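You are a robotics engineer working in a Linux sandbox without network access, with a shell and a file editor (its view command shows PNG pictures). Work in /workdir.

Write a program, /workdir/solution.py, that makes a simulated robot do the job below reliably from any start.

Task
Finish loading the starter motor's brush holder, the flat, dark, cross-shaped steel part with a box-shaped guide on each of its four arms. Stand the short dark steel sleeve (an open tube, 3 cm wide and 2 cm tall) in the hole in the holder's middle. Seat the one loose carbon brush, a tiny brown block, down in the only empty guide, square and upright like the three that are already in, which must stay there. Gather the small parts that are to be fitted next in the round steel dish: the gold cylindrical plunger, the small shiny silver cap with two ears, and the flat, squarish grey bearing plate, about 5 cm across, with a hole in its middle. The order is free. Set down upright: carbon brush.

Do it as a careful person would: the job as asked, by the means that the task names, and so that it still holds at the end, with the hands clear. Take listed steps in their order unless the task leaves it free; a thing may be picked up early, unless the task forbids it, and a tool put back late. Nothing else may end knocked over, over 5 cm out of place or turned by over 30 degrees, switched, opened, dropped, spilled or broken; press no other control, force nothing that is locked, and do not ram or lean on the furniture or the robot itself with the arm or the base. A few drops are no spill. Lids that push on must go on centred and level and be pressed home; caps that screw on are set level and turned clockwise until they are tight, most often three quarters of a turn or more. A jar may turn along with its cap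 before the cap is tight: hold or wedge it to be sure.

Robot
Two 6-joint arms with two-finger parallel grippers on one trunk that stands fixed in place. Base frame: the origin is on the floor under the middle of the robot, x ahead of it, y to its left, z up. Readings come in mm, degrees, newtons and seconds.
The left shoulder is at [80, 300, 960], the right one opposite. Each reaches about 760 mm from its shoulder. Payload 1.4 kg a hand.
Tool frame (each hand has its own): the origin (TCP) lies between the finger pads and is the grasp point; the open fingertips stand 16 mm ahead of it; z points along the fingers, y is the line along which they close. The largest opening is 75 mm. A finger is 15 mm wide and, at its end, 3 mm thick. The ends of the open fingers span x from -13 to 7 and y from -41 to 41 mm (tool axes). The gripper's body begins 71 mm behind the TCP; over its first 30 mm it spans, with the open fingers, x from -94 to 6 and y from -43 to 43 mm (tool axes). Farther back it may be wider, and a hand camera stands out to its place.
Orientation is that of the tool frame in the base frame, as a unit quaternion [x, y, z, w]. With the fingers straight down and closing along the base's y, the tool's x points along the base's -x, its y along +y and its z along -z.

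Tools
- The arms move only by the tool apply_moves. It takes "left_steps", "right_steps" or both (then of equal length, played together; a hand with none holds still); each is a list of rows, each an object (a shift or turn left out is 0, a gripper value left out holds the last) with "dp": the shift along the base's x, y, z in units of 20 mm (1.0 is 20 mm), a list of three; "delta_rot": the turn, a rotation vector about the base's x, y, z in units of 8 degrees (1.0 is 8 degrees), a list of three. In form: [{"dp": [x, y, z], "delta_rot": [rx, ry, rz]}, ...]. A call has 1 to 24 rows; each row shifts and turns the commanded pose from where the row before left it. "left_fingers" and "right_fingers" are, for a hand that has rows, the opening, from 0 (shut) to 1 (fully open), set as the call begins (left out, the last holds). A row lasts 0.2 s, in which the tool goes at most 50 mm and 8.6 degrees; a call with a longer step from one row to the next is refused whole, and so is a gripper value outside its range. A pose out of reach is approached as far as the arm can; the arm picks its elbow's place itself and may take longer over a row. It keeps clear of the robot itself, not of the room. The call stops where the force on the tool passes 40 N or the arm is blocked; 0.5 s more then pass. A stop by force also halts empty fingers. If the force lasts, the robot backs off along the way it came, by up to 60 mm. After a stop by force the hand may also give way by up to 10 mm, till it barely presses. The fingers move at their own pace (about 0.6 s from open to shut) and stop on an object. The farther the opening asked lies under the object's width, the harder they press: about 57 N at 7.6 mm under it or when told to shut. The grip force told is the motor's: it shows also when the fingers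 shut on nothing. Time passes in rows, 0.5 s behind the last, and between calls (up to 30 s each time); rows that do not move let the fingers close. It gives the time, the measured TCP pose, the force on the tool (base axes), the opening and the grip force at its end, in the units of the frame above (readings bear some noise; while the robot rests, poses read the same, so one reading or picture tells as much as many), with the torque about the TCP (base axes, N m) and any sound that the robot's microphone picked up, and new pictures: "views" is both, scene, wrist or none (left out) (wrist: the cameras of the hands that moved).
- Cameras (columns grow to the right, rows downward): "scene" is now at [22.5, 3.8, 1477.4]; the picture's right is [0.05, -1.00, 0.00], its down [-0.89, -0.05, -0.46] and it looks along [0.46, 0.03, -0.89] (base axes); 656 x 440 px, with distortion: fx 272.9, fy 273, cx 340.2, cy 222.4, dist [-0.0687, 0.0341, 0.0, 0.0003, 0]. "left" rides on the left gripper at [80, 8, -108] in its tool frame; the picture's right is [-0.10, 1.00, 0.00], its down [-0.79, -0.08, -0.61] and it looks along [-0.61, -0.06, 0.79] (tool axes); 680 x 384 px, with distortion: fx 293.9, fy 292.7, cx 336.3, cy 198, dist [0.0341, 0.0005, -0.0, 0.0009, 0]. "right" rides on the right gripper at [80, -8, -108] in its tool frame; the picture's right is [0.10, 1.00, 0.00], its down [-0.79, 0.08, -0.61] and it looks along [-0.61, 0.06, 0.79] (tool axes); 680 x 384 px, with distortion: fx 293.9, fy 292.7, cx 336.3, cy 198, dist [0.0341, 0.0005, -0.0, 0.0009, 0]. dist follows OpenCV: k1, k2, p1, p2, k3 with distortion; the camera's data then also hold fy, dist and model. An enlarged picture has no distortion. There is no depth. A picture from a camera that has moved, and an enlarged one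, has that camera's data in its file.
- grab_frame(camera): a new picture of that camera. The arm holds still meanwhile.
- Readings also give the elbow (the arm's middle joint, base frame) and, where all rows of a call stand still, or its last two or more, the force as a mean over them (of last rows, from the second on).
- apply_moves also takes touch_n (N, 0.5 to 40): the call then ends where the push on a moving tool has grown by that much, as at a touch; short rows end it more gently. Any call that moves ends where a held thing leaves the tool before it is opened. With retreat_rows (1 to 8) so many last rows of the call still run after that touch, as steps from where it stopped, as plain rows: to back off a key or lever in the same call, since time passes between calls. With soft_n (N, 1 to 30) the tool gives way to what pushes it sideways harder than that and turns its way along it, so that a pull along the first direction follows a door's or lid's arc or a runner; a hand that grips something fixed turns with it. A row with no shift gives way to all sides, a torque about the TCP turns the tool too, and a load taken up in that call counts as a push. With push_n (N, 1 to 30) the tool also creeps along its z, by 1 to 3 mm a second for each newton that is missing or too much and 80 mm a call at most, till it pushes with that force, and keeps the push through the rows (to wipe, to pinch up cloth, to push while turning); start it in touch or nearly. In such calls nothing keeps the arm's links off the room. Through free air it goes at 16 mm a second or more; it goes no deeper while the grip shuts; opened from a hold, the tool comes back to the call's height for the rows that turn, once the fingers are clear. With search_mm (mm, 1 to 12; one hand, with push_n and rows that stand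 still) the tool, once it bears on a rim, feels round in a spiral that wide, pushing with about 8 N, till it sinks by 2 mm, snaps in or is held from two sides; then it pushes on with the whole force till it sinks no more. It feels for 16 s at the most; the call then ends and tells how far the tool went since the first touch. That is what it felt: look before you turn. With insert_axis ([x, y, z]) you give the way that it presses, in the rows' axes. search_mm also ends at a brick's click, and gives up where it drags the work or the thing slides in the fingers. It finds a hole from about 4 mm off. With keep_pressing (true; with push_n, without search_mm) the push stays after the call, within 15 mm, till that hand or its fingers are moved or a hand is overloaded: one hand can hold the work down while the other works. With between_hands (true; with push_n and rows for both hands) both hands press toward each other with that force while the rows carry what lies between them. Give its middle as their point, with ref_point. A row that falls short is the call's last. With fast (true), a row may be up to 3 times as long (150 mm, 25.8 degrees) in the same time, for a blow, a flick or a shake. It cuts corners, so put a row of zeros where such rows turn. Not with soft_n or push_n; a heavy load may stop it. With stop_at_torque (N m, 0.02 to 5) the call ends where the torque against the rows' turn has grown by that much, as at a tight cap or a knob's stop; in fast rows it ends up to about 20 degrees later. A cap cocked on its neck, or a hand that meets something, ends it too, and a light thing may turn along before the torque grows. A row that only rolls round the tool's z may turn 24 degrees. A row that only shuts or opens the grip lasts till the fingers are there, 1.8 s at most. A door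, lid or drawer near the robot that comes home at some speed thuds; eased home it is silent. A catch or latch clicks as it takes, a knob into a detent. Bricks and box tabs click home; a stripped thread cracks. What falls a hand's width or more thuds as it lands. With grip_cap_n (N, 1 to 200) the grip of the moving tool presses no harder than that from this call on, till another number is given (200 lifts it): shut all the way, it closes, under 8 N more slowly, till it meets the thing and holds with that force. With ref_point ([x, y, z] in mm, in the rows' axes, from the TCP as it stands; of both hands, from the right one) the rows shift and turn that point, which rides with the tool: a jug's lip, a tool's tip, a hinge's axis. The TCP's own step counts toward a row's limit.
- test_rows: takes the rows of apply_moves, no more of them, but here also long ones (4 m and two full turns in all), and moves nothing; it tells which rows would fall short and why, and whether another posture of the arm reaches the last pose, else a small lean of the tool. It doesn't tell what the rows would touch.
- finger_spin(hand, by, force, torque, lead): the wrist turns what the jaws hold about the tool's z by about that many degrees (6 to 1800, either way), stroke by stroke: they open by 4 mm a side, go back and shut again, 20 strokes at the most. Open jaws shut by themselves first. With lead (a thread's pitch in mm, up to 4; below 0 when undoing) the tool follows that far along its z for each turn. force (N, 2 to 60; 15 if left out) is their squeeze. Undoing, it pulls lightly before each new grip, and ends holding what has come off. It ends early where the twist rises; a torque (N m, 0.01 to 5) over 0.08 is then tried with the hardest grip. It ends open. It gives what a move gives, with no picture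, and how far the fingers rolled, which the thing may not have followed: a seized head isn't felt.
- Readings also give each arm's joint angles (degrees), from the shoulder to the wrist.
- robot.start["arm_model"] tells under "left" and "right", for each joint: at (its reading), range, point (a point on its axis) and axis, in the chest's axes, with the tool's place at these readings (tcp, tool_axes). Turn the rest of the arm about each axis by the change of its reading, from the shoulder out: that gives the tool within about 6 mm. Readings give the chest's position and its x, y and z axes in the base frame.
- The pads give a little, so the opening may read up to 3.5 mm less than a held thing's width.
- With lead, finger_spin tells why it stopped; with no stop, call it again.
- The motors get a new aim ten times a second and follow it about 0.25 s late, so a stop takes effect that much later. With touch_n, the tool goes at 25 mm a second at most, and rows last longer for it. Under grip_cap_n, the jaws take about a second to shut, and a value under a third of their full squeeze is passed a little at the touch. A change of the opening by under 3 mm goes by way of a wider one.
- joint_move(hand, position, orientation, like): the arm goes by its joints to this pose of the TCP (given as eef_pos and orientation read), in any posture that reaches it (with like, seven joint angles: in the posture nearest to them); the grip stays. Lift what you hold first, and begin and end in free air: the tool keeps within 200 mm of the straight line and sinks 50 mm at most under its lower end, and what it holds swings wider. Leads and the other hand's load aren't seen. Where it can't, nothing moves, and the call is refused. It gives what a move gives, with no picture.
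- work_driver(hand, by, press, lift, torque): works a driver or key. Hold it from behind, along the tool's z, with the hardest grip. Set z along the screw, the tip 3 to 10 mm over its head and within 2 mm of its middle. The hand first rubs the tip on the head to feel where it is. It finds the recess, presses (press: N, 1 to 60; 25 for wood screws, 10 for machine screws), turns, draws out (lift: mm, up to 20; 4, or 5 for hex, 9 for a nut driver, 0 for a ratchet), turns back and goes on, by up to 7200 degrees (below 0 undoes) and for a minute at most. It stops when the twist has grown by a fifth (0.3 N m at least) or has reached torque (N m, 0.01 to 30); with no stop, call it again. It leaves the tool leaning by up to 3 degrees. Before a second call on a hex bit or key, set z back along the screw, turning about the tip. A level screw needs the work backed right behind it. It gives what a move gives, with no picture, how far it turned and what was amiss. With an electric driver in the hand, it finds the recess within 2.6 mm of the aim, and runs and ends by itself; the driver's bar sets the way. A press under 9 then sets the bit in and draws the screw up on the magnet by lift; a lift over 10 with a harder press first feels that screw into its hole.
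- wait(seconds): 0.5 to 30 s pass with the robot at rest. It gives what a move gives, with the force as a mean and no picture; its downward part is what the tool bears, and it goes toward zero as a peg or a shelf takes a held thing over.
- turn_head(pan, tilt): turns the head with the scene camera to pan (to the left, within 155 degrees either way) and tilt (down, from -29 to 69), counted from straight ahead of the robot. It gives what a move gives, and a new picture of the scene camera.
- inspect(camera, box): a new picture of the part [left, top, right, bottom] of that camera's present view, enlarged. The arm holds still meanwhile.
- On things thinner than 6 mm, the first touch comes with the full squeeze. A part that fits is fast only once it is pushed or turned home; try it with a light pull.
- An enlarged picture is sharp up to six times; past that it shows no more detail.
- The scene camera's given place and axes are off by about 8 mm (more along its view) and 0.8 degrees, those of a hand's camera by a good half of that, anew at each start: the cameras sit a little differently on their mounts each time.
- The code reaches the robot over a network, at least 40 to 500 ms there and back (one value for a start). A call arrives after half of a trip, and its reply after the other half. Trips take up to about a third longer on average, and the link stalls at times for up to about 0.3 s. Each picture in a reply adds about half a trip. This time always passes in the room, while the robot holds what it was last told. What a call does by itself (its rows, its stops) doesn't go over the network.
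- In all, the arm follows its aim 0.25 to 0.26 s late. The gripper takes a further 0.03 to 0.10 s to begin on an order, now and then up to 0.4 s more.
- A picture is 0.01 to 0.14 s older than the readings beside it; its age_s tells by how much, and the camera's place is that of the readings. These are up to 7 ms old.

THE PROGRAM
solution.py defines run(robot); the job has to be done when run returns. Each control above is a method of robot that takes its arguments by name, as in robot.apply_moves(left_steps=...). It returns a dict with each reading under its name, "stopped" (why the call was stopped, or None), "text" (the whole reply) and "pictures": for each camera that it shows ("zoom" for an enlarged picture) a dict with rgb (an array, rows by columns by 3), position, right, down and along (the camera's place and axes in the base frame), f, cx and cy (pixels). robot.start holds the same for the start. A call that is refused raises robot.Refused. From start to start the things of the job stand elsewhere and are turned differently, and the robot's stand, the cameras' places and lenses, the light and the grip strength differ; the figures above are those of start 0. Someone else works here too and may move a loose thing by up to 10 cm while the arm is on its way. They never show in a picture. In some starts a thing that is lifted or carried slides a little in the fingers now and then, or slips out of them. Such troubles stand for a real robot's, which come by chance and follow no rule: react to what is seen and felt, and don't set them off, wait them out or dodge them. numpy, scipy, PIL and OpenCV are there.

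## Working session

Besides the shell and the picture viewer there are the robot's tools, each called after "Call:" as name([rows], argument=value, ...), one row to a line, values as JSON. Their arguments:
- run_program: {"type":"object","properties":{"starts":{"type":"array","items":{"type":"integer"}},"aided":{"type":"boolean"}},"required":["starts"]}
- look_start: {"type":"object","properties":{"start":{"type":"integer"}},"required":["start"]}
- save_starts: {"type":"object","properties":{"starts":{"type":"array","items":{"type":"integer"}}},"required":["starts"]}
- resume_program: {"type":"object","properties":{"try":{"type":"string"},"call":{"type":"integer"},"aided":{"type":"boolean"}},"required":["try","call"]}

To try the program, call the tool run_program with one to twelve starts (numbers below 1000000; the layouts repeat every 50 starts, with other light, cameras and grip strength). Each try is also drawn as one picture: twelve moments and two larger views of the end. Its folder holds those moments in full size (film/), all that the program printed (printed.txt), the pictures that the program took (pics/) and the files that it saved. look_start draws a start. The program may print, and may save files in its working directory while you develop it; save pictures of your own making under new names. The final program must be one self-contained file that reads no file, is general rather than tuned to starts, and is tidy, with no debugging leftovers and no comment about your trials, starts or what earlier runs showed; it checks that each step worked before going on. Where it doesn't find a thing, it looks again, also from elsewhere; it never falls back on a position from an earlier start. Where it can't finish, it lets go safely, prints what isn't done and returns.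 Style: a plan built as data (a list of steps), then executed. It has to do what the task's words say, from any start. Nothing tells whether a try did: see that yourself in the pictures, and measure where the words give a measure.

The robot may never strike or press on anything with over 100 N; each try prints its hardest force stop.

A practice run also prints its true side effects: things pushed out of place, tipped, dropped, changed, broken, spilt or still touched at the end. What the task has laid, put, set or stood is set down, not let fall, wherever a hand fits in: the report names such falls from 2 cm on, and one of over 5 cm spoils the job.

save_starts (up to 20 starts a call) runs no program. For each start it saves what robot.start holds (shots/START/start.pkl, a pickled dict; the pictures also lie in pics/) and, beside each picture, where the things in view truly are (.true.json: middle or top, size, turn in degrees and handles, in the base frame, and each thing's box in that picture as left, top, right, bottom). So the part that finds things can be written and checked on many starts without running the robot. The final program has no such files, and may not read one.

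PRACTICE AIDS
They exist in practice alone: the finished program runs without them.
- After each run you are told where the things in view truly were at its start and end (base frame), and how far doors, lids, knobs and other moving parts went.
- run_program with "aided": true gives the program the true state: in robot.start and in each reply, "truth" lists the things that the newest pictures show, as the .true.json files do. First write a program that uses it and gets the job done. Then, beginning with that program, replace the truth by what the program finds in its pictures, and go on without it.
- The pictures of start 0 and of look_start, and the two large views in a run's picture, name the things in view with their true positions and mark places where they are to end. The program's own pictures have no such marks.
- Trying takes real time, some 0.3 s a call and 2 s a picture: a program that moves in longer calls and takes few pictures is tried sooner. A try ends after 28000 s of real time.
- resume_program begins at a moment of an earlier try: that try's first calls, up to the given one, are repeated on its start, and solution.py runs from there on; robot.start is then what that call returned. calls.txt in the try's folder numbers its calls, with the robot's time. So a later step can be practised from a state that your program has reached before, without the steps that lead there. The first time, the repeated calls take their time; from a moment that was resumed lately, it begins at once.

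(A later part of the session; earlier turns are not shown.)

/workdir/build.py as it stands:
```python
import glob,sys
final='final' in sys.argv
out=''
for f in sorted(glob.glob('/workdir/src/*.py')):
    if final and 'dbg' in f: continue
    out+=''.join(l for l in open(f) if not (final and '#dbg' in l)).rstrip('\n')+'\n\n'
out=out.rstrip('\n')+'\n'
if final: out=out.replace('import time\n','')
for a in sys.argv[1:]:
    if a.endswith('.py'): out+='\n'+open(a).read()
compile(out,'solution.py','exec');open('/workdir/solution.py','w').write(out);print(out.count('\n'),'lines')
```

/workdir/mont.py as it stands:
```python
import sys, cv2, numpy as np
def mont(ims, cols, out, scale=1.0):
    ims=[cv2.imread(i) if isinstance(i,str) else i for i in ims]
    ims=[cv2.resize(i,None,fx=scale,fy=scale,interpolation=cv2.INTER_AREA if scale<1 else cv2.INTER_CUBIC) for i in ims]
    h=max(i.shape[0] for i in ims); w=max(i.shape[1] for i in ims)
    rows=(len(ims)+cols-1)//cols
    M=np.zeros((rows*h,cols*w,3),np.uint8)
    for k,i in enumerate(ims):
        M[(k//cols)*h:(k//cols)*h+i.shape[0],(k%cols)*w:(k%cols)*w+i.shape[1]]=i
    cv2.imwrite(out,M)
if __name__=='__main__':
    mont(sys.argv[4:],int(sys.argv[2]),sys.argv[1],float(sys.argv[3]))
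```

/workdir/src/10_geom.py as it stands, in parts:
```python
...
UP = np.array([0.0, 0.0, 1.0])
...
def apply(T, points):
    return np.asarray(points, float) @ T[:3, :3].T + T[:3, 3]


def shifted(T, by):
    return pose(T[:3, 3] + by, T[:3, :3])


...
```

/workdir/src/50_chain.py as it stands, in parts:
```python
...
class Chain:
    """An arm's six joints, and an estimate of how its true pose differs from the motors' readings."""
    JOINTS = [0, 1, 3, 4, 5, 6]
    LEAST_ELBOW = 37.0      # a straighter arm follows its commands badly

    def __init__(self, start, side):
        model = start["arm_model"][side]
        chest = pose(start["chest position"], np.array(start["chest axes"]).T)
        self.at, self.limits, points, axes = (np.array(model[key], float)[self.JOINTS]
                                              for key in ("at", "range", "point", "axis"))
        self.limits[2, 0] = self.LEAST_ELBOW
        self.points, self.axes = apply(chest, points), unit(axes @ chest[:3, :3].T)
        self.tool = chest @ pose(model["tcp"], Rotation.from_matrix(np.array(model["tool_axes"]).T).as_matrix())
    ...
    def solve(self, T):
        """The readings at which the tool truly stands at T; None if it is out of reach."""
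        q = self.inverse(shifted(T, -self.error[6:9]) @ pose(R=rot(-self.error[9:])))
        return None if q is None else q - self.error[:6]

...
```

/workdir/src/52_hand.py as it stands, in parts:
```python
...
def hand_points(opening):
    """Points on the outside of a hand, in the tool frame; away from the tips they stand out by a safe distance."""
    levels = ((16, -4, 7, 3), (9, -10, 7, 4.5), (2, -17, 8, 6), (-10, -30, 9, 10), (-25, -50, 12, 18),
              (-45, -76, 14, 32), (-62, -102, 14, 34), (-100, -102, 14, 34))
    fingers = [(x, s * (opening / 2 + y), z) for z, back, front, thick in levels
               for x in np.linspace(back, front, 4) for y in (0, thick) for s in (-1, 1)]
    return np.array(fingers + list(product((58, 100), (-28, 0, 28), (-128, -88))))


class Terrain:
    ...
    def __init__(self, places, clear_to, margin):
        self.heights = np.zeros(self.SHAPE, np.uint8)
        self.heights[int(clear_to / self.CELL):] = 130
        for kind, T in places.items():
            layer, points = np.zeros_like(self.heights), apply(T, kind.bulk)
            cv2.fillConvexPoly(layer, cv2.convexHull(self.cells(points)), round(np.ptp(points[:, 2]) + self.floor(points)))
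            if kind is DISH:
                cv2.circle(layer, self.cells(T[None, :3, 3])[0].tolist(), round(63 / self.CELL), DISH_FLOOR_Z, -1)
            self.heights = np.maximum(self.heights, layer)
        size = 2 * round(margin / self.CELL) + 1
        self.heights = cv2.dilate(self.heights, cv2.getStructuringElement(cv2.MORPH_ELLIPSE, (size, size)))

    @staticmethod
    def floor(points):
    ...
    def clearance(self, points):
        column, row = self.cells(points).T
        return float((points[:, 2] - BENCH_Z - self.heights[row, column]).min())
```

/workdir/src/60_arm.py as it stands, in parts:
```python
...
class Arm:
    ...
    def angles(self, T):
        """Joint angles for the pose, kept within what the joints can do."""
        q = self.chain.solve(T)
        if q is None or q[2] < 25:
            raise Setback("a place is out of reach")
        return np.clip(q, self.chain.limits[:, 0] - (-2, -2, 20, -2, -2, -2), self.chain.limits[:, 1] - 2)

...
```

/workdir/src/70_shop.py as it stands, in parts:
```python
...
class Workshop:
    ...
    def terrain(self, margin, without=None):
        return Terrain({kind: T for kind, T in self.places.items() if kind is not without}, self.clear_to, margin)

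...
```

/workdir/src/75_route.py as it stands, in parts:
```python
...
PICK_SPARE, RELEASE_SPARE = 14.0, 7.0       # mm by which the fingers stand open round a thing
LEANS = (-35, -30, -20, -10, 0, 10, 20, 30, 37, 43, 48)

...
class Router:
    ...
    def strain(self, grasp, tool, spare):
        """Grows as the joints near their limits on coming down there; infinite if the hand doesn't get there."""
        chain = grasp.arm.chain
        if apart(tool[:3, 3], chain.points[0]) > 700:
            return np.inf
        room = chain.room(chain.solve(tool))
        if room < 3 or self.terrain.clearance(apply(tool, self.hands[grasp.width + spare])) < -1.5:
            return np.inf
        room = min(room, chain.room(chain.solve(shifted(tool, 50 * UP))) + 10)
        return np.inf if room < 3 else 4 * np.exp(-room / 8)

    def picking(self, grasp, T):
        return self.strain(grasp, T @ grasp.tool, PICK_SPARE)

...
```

View /workdir/v/a.png

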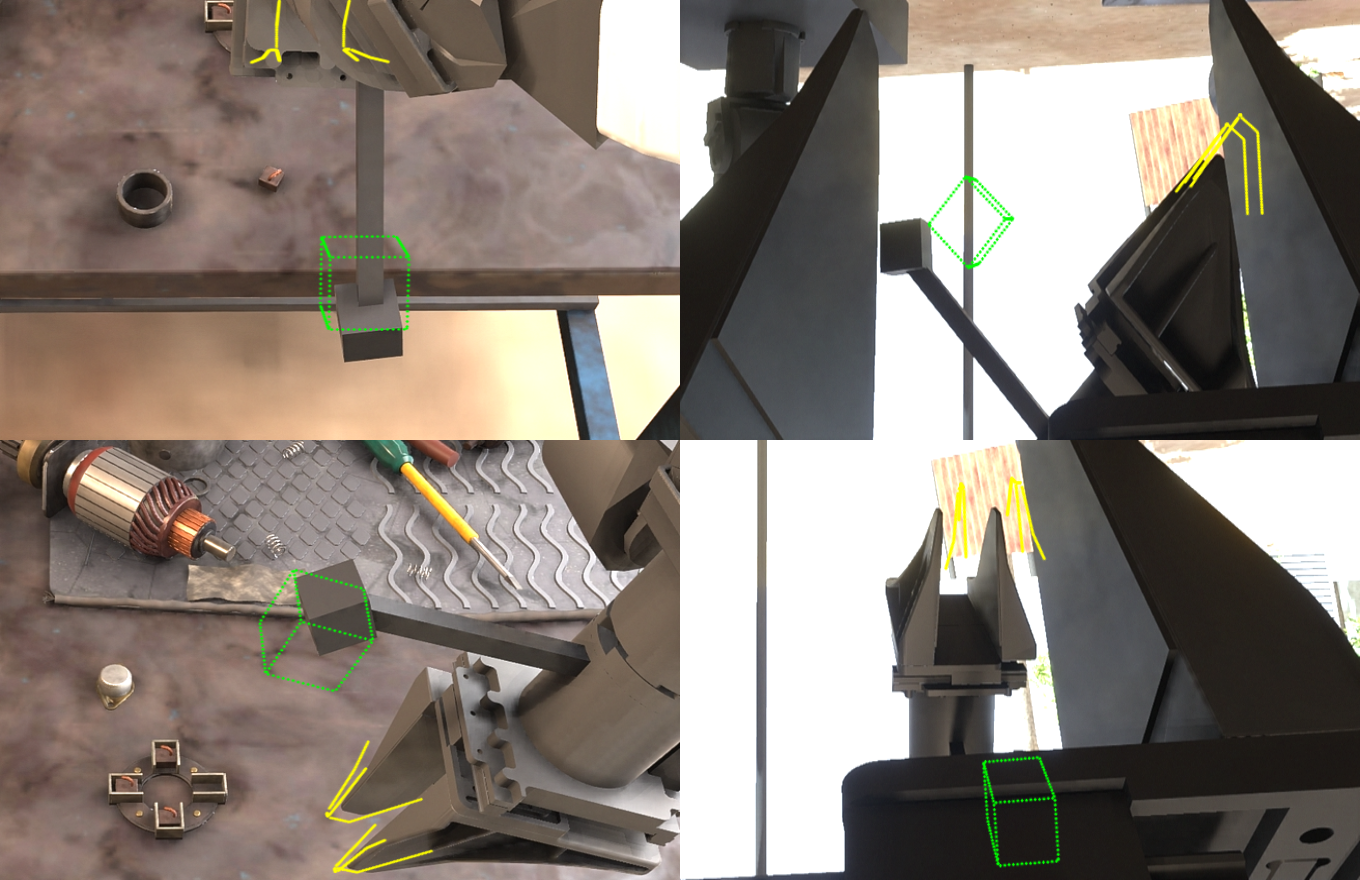

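```bash
cd /workdir && python - <<'E'
s=open('src/52_hand.py').read()
s=s.replace("    return np.array(fingers + list(product((58, 100), (-28, 0, 28), (-128, -88))))",
"    camera = [(x, y, z) for x, z in ((68, -112), (92, -98), (108, -118)) for y in (-22, -8, 8, 22)]\n    return np.array(fingers + camera)")
s=s.replace("        self.heights[int(clear_to / self.CELL):] = 130\n","")
s=s.replace("(size, size)))\n","(size, size)))\n        self.heights[int(clear_to / self.CELL):] = 110\n")
open('src/52_hand.py','w').write(s)
s=open('src/50_chain.py').read()
s=s.replace("    LEAST_ELBOW = 37.0      # a straighter arm follows its commands badly\n","    LEAST_ELBOW = 18.0      # an arm near its full stretch follows its commands badly\n")
open('src/50_chain.py','w').write(s)
s=open('src/60_arm.py').read()
s=s.replace("if q is None or q[2] < 25:","if q is None or q[2] < 10:").replace("self.chain.limits[:, 0] - (-2, -2, 20, -2, -2, -2)","self.chain.limits[:, 0] + 2")
open('src/60_arm.py','w').write(s)
s=open('src/75_route.py').read()
a=s.index("        room = chain.room(chain.solve(tool))");b=s.index("    def picking")
s=s[:a]+'''        q = chain.solve(tool)
        if chain.room(q) < 3 or self.terrain.clearance(apply(tool, self.hands[grasp.width + spare])) < -1.5:
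            return np.inf
        room = min(chain.room(q), chain.room(chain.solve(shifted(tool, 55 * UP))))
        return np.inf if room < 3 else 2 * np.exp(-room / 6) + np.exp((46 - q[2]) / 7)

'''+s[b:]
s=s.replace("37, 43, 48)","37, 42, 46, 49)")
open('src/75_route.py','w').write(s)
E
python fake.py $(seq 0 29) 2>&1 | grep -v "not all"
```

```text
0 plate:l0/0.2 cap:r46/1.3 plung:l20/0.3 brush:r-20/0.3 sleev:r-30/0.1 | 76c 951r j3>51 2s
1 plate:l30/1.0 cap:r49/2.5> cap:l42/1.1 plung:l37/0.8 brush:r49/2.2> brush:r-35/0.9 sleev:r-35/1.9 | 102c 1243r j3>32 3s
2 plate:l20/0.4 cap:l30/0.8 plung:l20/0.4 brush:r-30/0.3 sleev:r-35/0.4 | 71c 851r j3>41 2s
3 plate:l30/0.7 cap:r42/1.2 plung:r49/1.8> plung:l37/0.8 brush:r0/0.7 sleev:r-20/0.1 | 89c 1097r j3>44 3s
5 plate:l20/0.5 cap:r30/0.6 plung:l30/0.6 brush:r-10/0.3 sleev:r-30/0.1 | 76c 959r j3>41 2s
6 plate:l20/0.5 cap:l46/1.3 plung:l30/0.6 brush:r-10/0.5 sleev:l46/1.9> sleev:r-35/0.5 | 91c 1127r j3>47 3s
7 plate:l20/0.5 cap:r49/1.5 plung:l30/0.5 brush:r0/0.9 sleev:r-30/0.2 | 77c 985r j3>36 2s
8 plate:l30/0.9 cap:r49/2.6> cap:l42/1.2 plung:l37/0.8 brush:r10/1.9> brush:r-35/0.8 sleev:l46/2.4> sleev:r-35/1.1 | 122c 1529r j3>32 5s
9 plate:l37/2.8 cap:r42/1.1 plung:l37/0.8 brush:r-30/0.1 sleev:r-30/0.7 | 77c 953r j3>32 3s
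10 plate:l10/0.3 cap:l30/0.7 plung:l20/0.3 brush:r-35/0.2 sleev:r-30/0.1 | 72c 871r j3>52 2s
11 plate:l10/0.4 cap:l30/0.8 plung:l20/0.3 brush:r-30/0.1 sleev:r-30/0.1 | 70c 829r j3>47 2s
12 plate:l10/0.2 cap:l49/1.6 plung:l10/0.2 brush:r0/0.7 sleev:r-20/0.1 | 72c 885r j3>49 2s
13 plate:l20/0.4 cap:l37/0.9 plung:l20/0.4 brush:r-35/0.5 sleev:r-35/0.9 | 73c 923r j3>41 2s
14 plate:l20/0.4 cap:r30/0.9 plung:l20/0.4 brush:r0/0.7 sleev:r-20/0.1 | 76c 949r j3>34 2s
15 plate:l10/0.2 cap:r37/1.0 plung:l20/0.3 brush:r-30/0.2 sleev:r-30/0.2 | 78c 991r j3>42 2s
16 plate:l20/0.4 cap:r37/0.9 plung:l20/0.3 brush:r20/1.3 sleev:r-30/0.1 | 77c 971r j3>47 2s
17 plate:l30/0.6 cap:r49/2.8> cap:l37/0.9 plung:l30/0.7 brush:r-35/0.9 sleev:r-35/1.1 | 91c 1123r j3>41 3s
18 plate:l20/0.5 cap:r49/1.5 plung:l30/0.6 brush:r-35/0.2 sleev:r-30/0.1 | 77c 987r j3>36 2s
19 plate:l10/0.3 cap:l20/0.4 plung:l20/0.3 brush:r-35/0.2 sleev:r-30/0.2 | 72c 885r j3>45 2s
20 plate:l20/0.5 cap:r49/1.5 plung:l30/0.6 brush:r-30/0.1 sleev:r-30/0.2 | 76c 975r j3>36 2s
21 plate:l20/0.6 cap:l49/1.5 plung:l30/0.6 brush:r-35/0.2 sleev:r-35/0.4 | 71c 875r j3>45 2s
22 plate:l0/0.2 cap:r37/0.9 plung:l0/0.2 brush:r-35/0.4 sleev:r-30/0.1 | 79c 999r j3>42 2s
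24 plate:l10/0.4 cap:l37/1.1 plung:l20/0.3 brush:r30/1.9 sleev:r-30/0.4 | 72c 901r j3>47 2s
25 plate:l10/0.4 cap:r42/1.1 plung:l20/0.9 brush:r-10/0.7 sleev:r-20/0.1 | 75c 917r j3>39 2s
27 plate:l30/1.1 !no hand gets the cap to its place plung:l30/1.0 brush:r49/2.1> brush:r-30/1.0 sleev:r37/2.0 | 75c 954r j3>35 2s
28 plate:l20/0.5 cap:r49/1.5 plung:l30/0.5 brush:r-10/0.5 sleev:r-30/0.2 | 78c 985r j3>36 2s
```

```bash
cd /workdir && python build.py
```

```text
1496 lines
```

Call:
run_program(starts=[0], aided=true)

```text
start 0: the program ran to its end; ended at 509 s after 207 calls; force stops 0; side effects: carbon brush tipped; picture: runs/011_start0/film.png
truly, at the start (base frame, mm): keeper sleeve middle [357.0, -18.0, 809.0], turned -175.0 degrees; bore of the brush holder top [470.0, -100.0, 800.0], turned -90.0 degrees; worn carbon brush middle [328.0, -305.0, 807.0], turned -34.0 degrees; right brush guide top [470.0, -126.0, 803.0], turned -90.0 degrees; solenoid plunger middle [488.0, 50.0, 809.0], turned 4.0 degrees; dish top [486.0, 165.0, 814.0], turned 175.0 degrees; shaft cap middle [565.0, -88.0, 807.0], turned 87.0 degrees; bearing plate middle [345.0, 327.0, 804.0], turned -167.0 degrees; steel parts dish middle [486.0, 165.0, 821.0], turned 175.0 degrees; carbon brush middle [445.0, -100.0, 810.0], turned -90.0 degrees; carbon brush middle [470.0, -74.0, 810.0], turned -90.0 degrees; brush holder middle [470.0, -100.0, 806.0], turned -90.0 degrees; carbon brush middle [496.0, -100.0, 810.0], turned -90.0 degrees
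truly, at the end (base frame, mm): keeper sleeve middle [471.0, -100.0, 809.0], turned 19.0 degrees; bore of the brush holder top [471.0, -99.0, 800.0], turned -90.0 degrees; worn carbon brush middle [469.0, -125.0, 812.0], turned -90.0 degrees; right brush guide top [471.0, -125.0, 803.0], turned -90.0 degrees; solenoid plunger middle [496.0, 196.0, 823.0], turned -18.0 degrees; dish top [486.0, 165.0, 814.0], turned 175.0 degrees; shaft cap middle [509.0, 142.0, 821.0], turned -3.0 degrees; bearing plate middle [457.0, 157.0, 818.0], turned -178.0 degrees; steel parts dish middle [486.0, 165.0, 821.0], turned 175.0 degrees
truly, parts that move: tester switch turns from -18 (shut) to 18 (open) degrees: -17.9 at the start, -17.9 to -17.9 on the way, -17.9 at the end; spring coil slides from 0 (shut) to 5 (open) mm: 0 at the start, 0 to 0 on the way, 0 at the end; centre plate turns from 0 (shut) to 360 (open) degrees: 0 at the start, 0 to 0 on the way, 0 at the end; shift fork turns from 0 (shut) to 22 (open) degrees: -0 at the start, -0 to -0 on the way, -0 at the end; drive pinion slides from 0 (shut) to 15 (open) mm: -0 at the start, -0 to -0 on the way, -0 at the end
 41 DONE lay the bearing plate in the dish True
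 59 SETBACK lay the cap in the dish the cap is not properly between the fingers
 74 SETBACK lay the cap in the dish the cap is not properly between the fingers
100 DONE lay the cap in the dish False
127 DONE lay the plunger in the dish True
165 DONE seat the carbon brush in the empty guide False
205 DONE stand the sleeve in the holder's middle True
207 calls 207 pics 88 wall 415 cpu 57
```

```bash
cd /workdir && grep -v follow runs/011_start0/notes.txt | cut -c1-200; ls runs/011_start0 | head -80 | tr '\n' ' '
```

```text
 12 head 0.6877662969837519 [ 0.00  0.00 11.49 -0.11 -0.21  0.00]
 12 spot brush holder 0.69 [ 483.23 -110.17  800.00] 90 | true-est [ -13.23   10.17    0.00 -179.85]
 12 spot dish 0.62 [ 499.62  156.00  800.02] 0 | true-est [-13.62   9.00  -0.02 175.05]
 12 spot plunger 0.49 [ 501.39   39.94  800.01] 4 | true-est [-13.39  10.06  -0.01  -0.12]
 12 spot bearing plate 0.66 [ 360.13  317.79  799.99] -167 | true-est [-15.13   9.21   0.01  -0.12]
 12 spot cap 0.45 [578.46 -98.53 800.00] 57 | true-est [-13.46  10.53  -0.00  29.66]
 12 spot sleeve 0.77 [370.78 -27.80 800.00] 0 | true-est [ -13.78    9.80    0.00 -175.00]
 12 spot carbon brush 0.48 [ 340.80 -314.94  800.00] -31 | true-est [-12.80   9.94   0.00  -3.01]
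 12 route bearing plate 0.23 left lean 10 closing 103 dish [-24.00 -16.00  13.00]
 17 fingertips left [-2.78  1.23  3.30] [ 0.61  0.58]
 18   bearings l [15.70 -8.26  1.29  1.01 -3.00  2.67] [ 189.00  234.00    3.00]
 20   bearings l [-0.30  2.17 -0.24 -0.00 -0.32  0.02] [  83.00  146.00    4.00]
 24   bearings l [ 0.02 -0.37  1.62  0.01 -0.07 -0.04] [ 110.00  158.00    2.00]
 25   sight bearing plate 0.72 543 [ 0.28  0.41 -0.40  0.01 -0.06 -0.07] | true-est [-15.40   8.80   0.40  -0.05]
 25 route bearing plate 0.19 left lean 10 closing 103 dish [-24.00 -16.00  13.00]
 27   take miss [-0.33 -0.07  1.53  0.21 -0.16  0.01]
 28   take miss [ 0.28  0.34  1.51  0.20  0.07  0.01]
 29   take miss [ 0.29  0.55  1.41  0.16  0.06  0.35]
 30   width 42.2 43
 32   load bearing plate 0.56 506 [-0.68  0.23  0.09 -0.00 -0.14  0.02] 42.2 | true-est [-16.24   7.86   0.34  -0.37]
 35   bearings l [-1.53 -1.73 -1.89  0.02  0.10  0.06] [ 127.00  158.00    3.00]
 36   sight dish 0.53 616 [-0.20 -0.26  0.49  0.02  0.11 -0.03] | true-est [ -13.42    9.26   -0.49 -166.81]
 37   load bearing plate 0.58 506 [ 0.06  0.05 -0.09 -0.04  0.10  0.00] 42.2 | true-est [-14.77   9.34  -0.12   0.33]
 38   put miss [ 0.63 -0.40  1.75 -0.29  0.02  0.03]
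 41   sight bearing plate 0.65 543 [ 0.29 -1.60  0.44 -0.05 -0.08 -0.13] | true-est [-15.28   9.72   0.02   0.24]
 41 DONE lay the bearing plate in the dish True
 41 route cap 1.4 right lean 46 closing 102 dish [ 28.00 -16.00  13.00]
 48 fingertips right [-7.21 -2.94  3.60] [ 0.59  0.69]
 49   bearings r [ 13.53 -11.52   2.39   1.26  -3.21  -0.71] [  94.00  156.00    3.00]
 51   bearings r [ 0.25 -1.68 -0.58 -0.21  0.15 -0.04] [ 144.00  226.00    2.00]
 55   bearings r [-3.20  0.10 -0.79 -0.25  0.27  0.26] [ 42.00  82.00   7.00]
 56   sight cap 0.45 260 [-0.64 -0.27  0.24  0.02 -0.01 -1.39] | true-est [-12.82  10.79  -0.25  31.05]
 56 route cap 1.36 right lean 46 closing 101 dish [ 28.00 -16.00  13.00]
 58   take miss [-0.09 -0.47 -0.18 -0.15  0.06 -0.03]
 59   width 0.2 21.8
 59 SETBACK lay the cap in the dish the cap is not properly between the fingers
 64 spot cap 0.42 [601.88 -94.34 800.00] 12 | true-est [-12.88  10.34   0.00  29.85]
 65 spot dish 0.59 [ 498.79  155.19  799.98] 0 | true-est [-12.79   9.81   0.02 174.98]
 65 route cap 1.52 right lean 46 closing 72 dish [ 28.00 -16.00  13.00]
 70   bearings r [-0.71 -0.00 -0.92 -0.00  0.09 -0.14] [ 27.00  77.00   1.00]
 71   sight cap 0.47 250 [-0.15  0.36  0.20 -0.00 -0.01 -1.86] | true-est [-12.73   9.98  -0.20  31.71]
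 71 route cap 1.42 right lean 46 closing 70 dish [ 28.00 -16.00  13.00]
 73   take miss [-0.71  0.07 -0.33  0.03 -0.28  0.01]
 74   width 13.4 21.8
 74 SETBACK lay the cap in the dish the cap is not properly between the fingers
 79 spot cap 0.47 [ 629.35 -103.68  800.01] 118 | true-est [ -13.35   10.68   -0.01 -147.95]
 80 spot dish 0.63 [ 501.68  155.32  800.03] 0 | true-est [-15.68   9.68  -0.03 175.01]
 80 route cap 1.5 right lean 46 closing 103 dish [ 28.00 -16.00  13.00]
 85   bearings r [ 0.16 -0.49  0.50 -0.08 -0.02 -0.03] [ 30.00  59.00   1.00]
 86   sight cap 0.42 267 [-0.98 -0.15  0.27  0.02 -0.00  0.47] | true-est [ -12.36   10.84   -0.28 -148.42]
 86 route cap 1.38 right lean 46 closing 103 dish [ 28.00 -16.00  13.00]
 88   take miss [-0.41 -0.16 -1.20  0.07 -0.05  0.04]
 89   width 21.2 21.8
 91   load cap 0.67 204 [-0.73  0.13  0.86  0.07  0.18 -0.13] 21.2 | true-est [ -14.64   11.10   -1.39 -148.35]
 94   bearings r FAILED
 95   sight dish 0.41 652 [ 2.45  2.94  0.22 -0.01 -0.08 -0.01] | true-est [ -18.13    6.74   -0.22 -166.84]
 96   load cap 0.68 203 [-0.14 -0.14  0.37  0.06 -0.13 -0.12] 20.9 | true-est [ -15.04    9.76   -3.32 -144.82]
 97 STOPPED stopped in row 2 (right hand): the force on the tool changed by as much as was asked; the commanded pose now lies on the row's line, as far along as the tool got
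 97   put miss [-1.91 -4.44 39.02 -0.43  0.56 -0.21]
100   sight cap 0.21 273 [ 4.08  4.44 -0.04 -0.01  0.01  1.47] | true-est [ -18.94    7.61    0.79 -146.36]
100 DONE lay the cap in the dish False
100 route plunger 0.43 left lean 20 closing 94 dish [  0.00  32.00  13.00]
105 STOPPED stopped in row 6 (left hand): the force on the tool changed by as much as was asked; the commanded pose now lies on the row's line, as far along as the tool got
106   bearings l [-1.93 -1.26 -0.57  0.16  0.20 -0.18] [  59.00  123.00    4.00]
107   sight plunger 0.49 400 [-0.33  0.09  0.68  0.00 -0.07 -1.01] | true-est [-13.06   9.97  -0.69   0.89]
107 route plunger 0.39 left lean 20 closing 93 dish [  0.00  32.00  13.00]
111   bearings l [ 1.02  1.34 -0.03  0.05  0.05  0.19] [  47.00  100.00    5.00]
112   sight plunger 0.48 390 [-0.17  0.34 -0.33 -0.00  0.05  0.06] | true-est [-12.90   9.63  -0.37   0.83]
112 route plunger 0.38 left lean 20 closing 93 dish [  0.00  32.00  13.00]
113 STOPPED stopped in row 7 (left hand): the force on the tool changed by as much as was asked; the commanded pose now lies on the row's line, as far along as the tool got
114   take miss [-1.73  0.27 -1.80  0.29  0.31  0.03]
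115   take miss [-0.97 -1.68 -0.44  0.19  0.09 -0.10]
116   width 18.2 18.8
118   load plunger 0.51 322 [-0.50  0.49  0.20  0.08 -0.45  0.15] 18.2 | true-est [-13.51   9.74  -1.58  -0.05]
121   bearings l [ 0.03  0.17  0.71  0.12 -0.10 -0.09] [ 65.00  98.00   1.00]
122   sight dish 0.67 560 [-4.86 -2.12  0.85 -0.03  0.07 -0.01] | true-est [ -13.27    8.86   -1.07 -166.83]
123   load plunger 0.54 320 [ 0.02 -0.13  0.01  0.08  0.16  0.20] 18.2 | true-est [-13.84   9.15  -0.41   0.68]
124   put miss [-0.14 -0.31  1.87 -0.05 -0.30  0.05]
127   sight plunger 0.46 390 [ 0.11 -0.38  0.05 -0.01 -0.03 -0.31] | true-est [-13.11   9.72  -0.11   0.28]
127 DONE lay the plunger in the dish True
127 route carbon brush 0.49 right lean -20 closing 59 brush holder [ 26.00   0.00   3.00]
133   bearings r [ 4.99 -1.66 -1.77  0.01 -0.99 -0.07] [  67.00  159.00   16.00]
134   sight carbon brush 0.74 73 [ 0.33 -0.89  0.06  0.00  0.02 -2.51] | true-est [-13.12  10.82  -0.06  -0.50]
134 route carbon brush 0.39 right lean -20 closing 57 brush holder [ 26.00   0.00   3.00]
136   take miss [ 0.37 -0.49  0.44  0.11 -0.10 -0.13]
137   width 10.9 11
139   load carbon brush 0.85 29 [ 0.48  0.00  0.24 -0.01  0.47  0.01] 10.9 | true-est [-13.42  11.31   0.44  -0.54]
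142   bearings r [-3.16 -0.84 -1.36  0.02  0.71 -0.11] [ 115.00  230.00   12.00]
143   sight brush holder 0.67 658 [ 0.73 -0.15 -0.50  0.02  0.02  0.02] | true-est [-13.96  10.32   0.50   0.13]
144   load carbon brush 0.82 29 [-0.02  0.00 -0.06 -0.02  0.26  0.02] 10.9 | true-est [-13.85  10.24   0.93  -0.59]
146   bearings r [ 0.02 -0.23  0.29  0.01  0.01 -0.03] [ 126.00  262.00    1.00]
147   sight brush holder 0.66 568 [ 0.13 -0.16 -0.38 -0.06 -0.04  0.03] | true-est [-14.09  10.48   0.88   0.10]
148   load carbon brush 0.78 29 [ 0.01  0.00  0.05 -0.00  0.06  0.01] 10.9 | true-est [-14.09  11.04   1.11   0.16]
149   hover miss [ 0.20  0.20 -0.43 -0.08  0.36  0.20]
150   insert miss [ 0.99  0.32  0.99 -0.17 -0.34 -0.00]
151   bearings r [ 0.07  0.03 -0.27  0.02  0.01 -0.01] [ 136.00  265.00    1.00]
152   sight brush holder 0.66 560 [ 0.04  0.10 -0.03  0.03  0.01 -0.01] | true-est [-14.12  10.38   0.91   0.10]
153   load carbon brush 0.86 29 [ 0.00 -0.00 -0.04 -0.02  0.05  0.03] 10.9 | true-est [-13.83  10.50   0.48   0.10]
153   seen miss [ 1.67 -0.10  0.74 -0.06 -0.27  0.01]
155   bearings r [-0.16 -0.25  0.02 -0.00  0.03 -0.02] [ 134.00  261.00    1.00]
156   sight brush holder 0.66 563 [ 0.05 -0.10 -0.04 -0.03  0.00 -0.01] | true-est [-14.17  10.48   0.95   0.12]
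157   load carbon brush 0.8 29 [ 0.01 -0.00  0.04 -0.01  0.03  0.02] 10.9 | true-est [-13.78  10.28   0.52   0.03]
158   hover miss [-0.42  0.18  0.40 -0.07 -0.13 -0.19]
159   insert miss [ 0.41  0.02  1.22  0.42  0.01 -0.07]
160   bearings r [ 0.00 -0.07  0.04 -0.00 -0.00 -0.03] [ 136.00  267.00    0.00]
161   sight brush holder 0.66 557 [ 0.04  0.07 -0.05  0.01 -0.02  0.00] | true-est [-14.21  10.41   1.00   0.12]
162   load carbon brush 0.83 29 [-0.00  0.00 -0.04 -0.02 -0.02  0.03] 10.9 | true-est [-13.50  10.39   1.26   0.17]
162   seen miss [ 1.38 -0.11  0.94  0.39  0.10 -0.05]
165   sight carbon brush 0.24 41 [-3.23 -1.18 -2.01 -0.00 -0.00 -9.26] | true-est [-13.74  11.26   2.99   9.44]
165 DONE seat the carbon brush in the empty guide False
165 route sleeve 0.2 right lean -20 closing 30 brush holder [ 0.00  0.00  0.00]
169   bearings r [ 1.03  0.06 -0.08 -0.07 -0.22  0.03] [ 117.00  190.00    3.00]
170   sight sleeve 0.75 216 [-0.19 -0.18  0.76  0.02  0.04 -0.00] | true-est [ -13.59    9.98   -0.76 -175.00]
170 route sleeve 0.11 right lean -20 closing 30 brush holder [ 0.00  0.00  0.00]
172   take miss [-0.58  0.19  0.44 -0.00  0.21 -0.04]
173   width 29.7 30.6
175   load sleeve 0.58 204 [ 0.49  0.15 -0.16 -0.02  0.40 -0.01] 29.7 | true-est [ -13.70   10.63   -1.66 -174.97]
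179   bearings r [-1.72  4.02 -0.56 -0.34 -0.09  0.07] [ 142.00  234.00   19.00]
180   sight brush holder 0.65 458 [-0.88 -0.08  0.37  0.09  0.04  0.09] | true-est [-13.33  10.49   0.63   0.03]
181   load sleeve 0.66 204 [ 0.13 -0.01 -0.17 -0.07  0.05 -0.03] 29.7 | true-est [ -13.41   10.71   -0.25 -175.02]
183   bearings r [-0.40  0.10  0.23 -0.17 -0.08 -0.02] [ 147.00  232.00    3.00]
184   sight brush holder 0.73 462 [ 0.04  0.15 -0.07 -0.10 -0.04 -0.05] | true-est [-13.37  10.33   0.70   0.07]
185   load sleeve 0.65 203 [ 0.09 -0.01 -0.11 -0.07  0.03 -0.02] 29.7 | true-est [ -13.28   10.32   -0.05 -175.79]
186   hover miss [ 0.39 -0.29 -1.61  0.06  0.08 -0.20]
187   insert miss [-1.12 -0.67 -0.12 -0.03  0.02  0.16]
188   bearings r [ 0.07  0.55  0.11 -0.07 -0.08  0.08] [ 145.00  220.00    1.00]
189   sight brush holder 0.72 480 [ 0.06  0.34  0.28 -0.01  0.00 -0.03] | true-est [-13.43  10.00   0.42   0.10]
190   load sleeve 0.73 203 [ 0.07  0.00 -0.13 -0.03 -0.08 -0.01] 29.7 | true-est [ -13.36   10.25   -1.00 -175.28]
190   seen miss [-1.08 -1.24 -0.56 -0.06  0.01  0.38]
192   bearings r [ 0.15 -0.46 -0.18 -0.09 -0.02 -0.07] [ 152.00  231.00    1.00]
193   sight brush holder 0.73 462 [-0.14 -0.20 -0.15  0.03 -0.00 -0.01] | true-est [-13.29  10.20   0.56   0.11]
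194   load sleeve 0.65 203 [ 0.02  0.01 -0.03 -0.06  0.02 -0.02] 29.7 | true-est [ -12.77   10.13   -0.33 -175.05]
195   hover miss [ 0.64 -1.06  0.24  0.11 -0.27 -0.34]
196   hover miss [-0.75 -0.22 -0.39  0.13  0.24  0.02]
197   hover miss [-0.56 -0.43  0.21  0.11  0.13 -0.08]
198   hover miss [-0.77 -0.02 -0.59  0.11  0.13 -0.08]
199   insert miss [-1.06 -0.21 -1.09 -0.05  0.08  0.01]
200   bearings r [-0.13  0.06  0.05 -0.08 -0.00  0.03] [ 147.00  218.00    1.00]
201   sight brush holder 0.71 480 [ 0.10 -0.05 -0.10 -0.03 -0.00  0.01] | true-est [-13.39  10.25   0.66   0.10]
202   load sleeve 0.75 202 [ 0.03  0.01 -0.07 -0.01 -0.11 -0.00] 29.7 | true-est [ -13.13   10.14   -0.09 -174.93]
202   seen miss [-1.17 -0.90 -1.59  0.02  0.19  0.03]
205   sight sleeve 0.79 212 [ 2.55  1.14  1.17 -0.00  0.00 -0.00] | true-est [ -13.62   10.06   -0.52 -175.77]
205 DONE stand the sleeve in the holder's middle True
207 calls 207 pics 88 wall 415 cpu 57
calls.txt film film.png log.pkl notes.txt o015_fingers.jpg o017_fingers.jpg o025_bearing_plate.jpg o032_held_bearing_plate.jpg o036_dish.jpg o037_held_bearing_plate.jpg o041_bearing_plate.jpg o046_fingers.jpg o048_fingers.jpg o056_cap.jpg o071_cap.jpg o086_cap.jpg o091_held_cap.jpg o095_dish.jpg o096_held_cap.jpg o100_cap.jpg o107_plunger.jpg o112_plunger.jpg o118_held_plunger.jpg o122_dish.jpg o123_held_plunger.jpg o127_plunger.jpg o134_carbon_brush.jpg o139_held_carbon_brush.jpg o143_brush_holder.jpg o144_held_carbon_brush.jpg o147_brush_holder.jpg o148_held_carbon_brush.jpg o152_brush_holder.jpg o153_held_carbon_brush.jpg o156_brush_holder.jpg o157_held_carbon_brush.jpg o161_brush_holder.jpg o162_held_carbon_brush.jpg o165_carbon_brush.jpg o170_sleeve.jpg o175_held_sleeve.jpg o180_brush_holder.jpg o181_held_sleeve.jpg o184_brush_holder.jpg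 o185_held_sleeve.jpg o189_brush_holder.jpg o190_held_sleeve.jpg o193_brush_holder.jpg o194_held_sleeve.jpg o201_brush_holder.jpg o202_held_sleeve.jpg o205_sleeve.jpg pics printed.txt solution.py 
```

View /workdir/runs/011_start0/film.png

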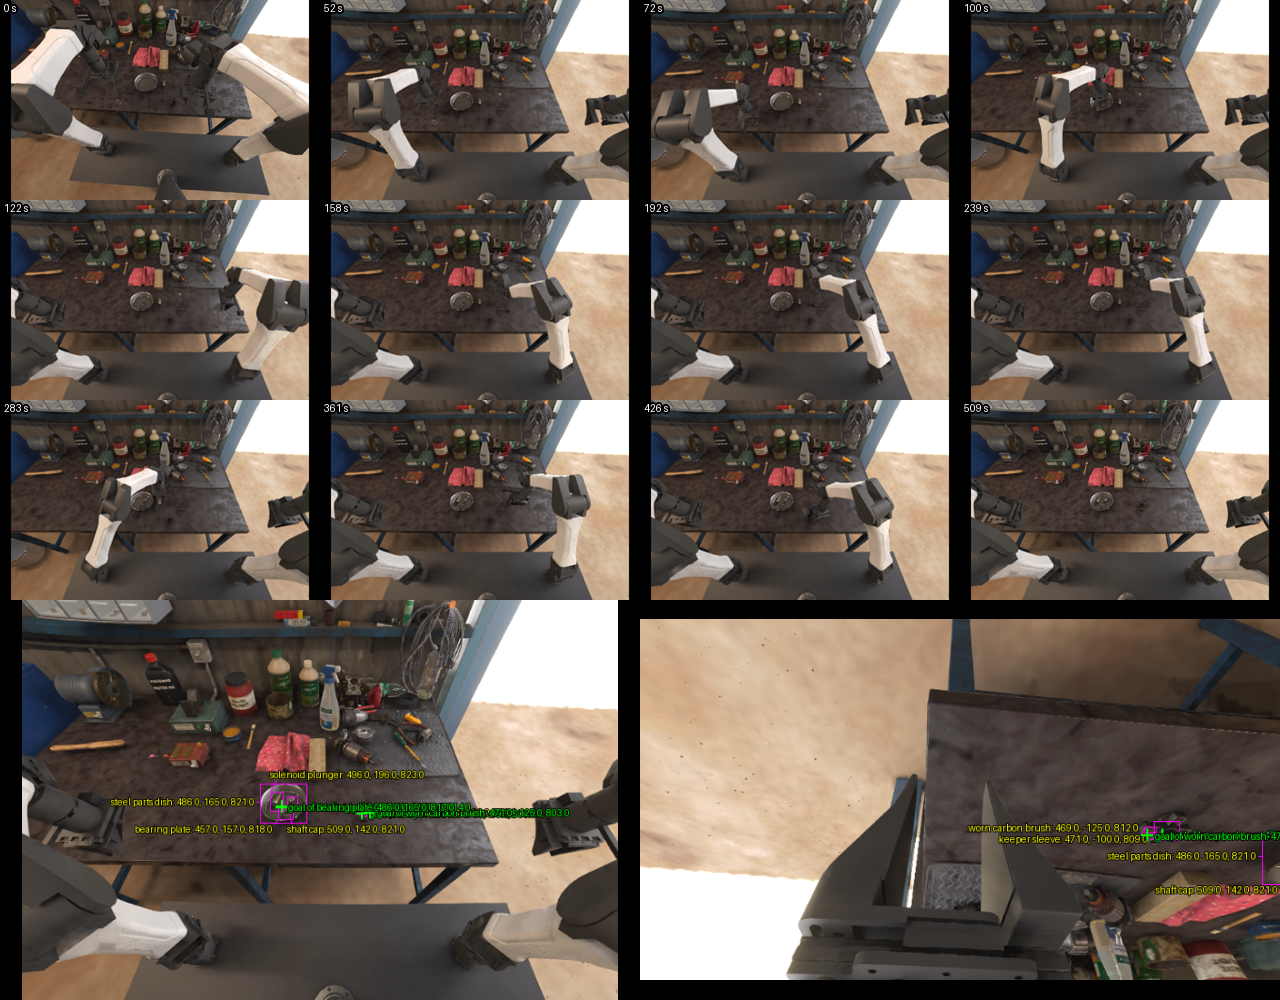

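```bash
cd /workdir/runs/011_start0 && python ../../mont.py ../../v/a.png 3 0.5 o056* o086* o091* o096* o100* o139* o162* o165* o205*
```

```text
(no output)
```

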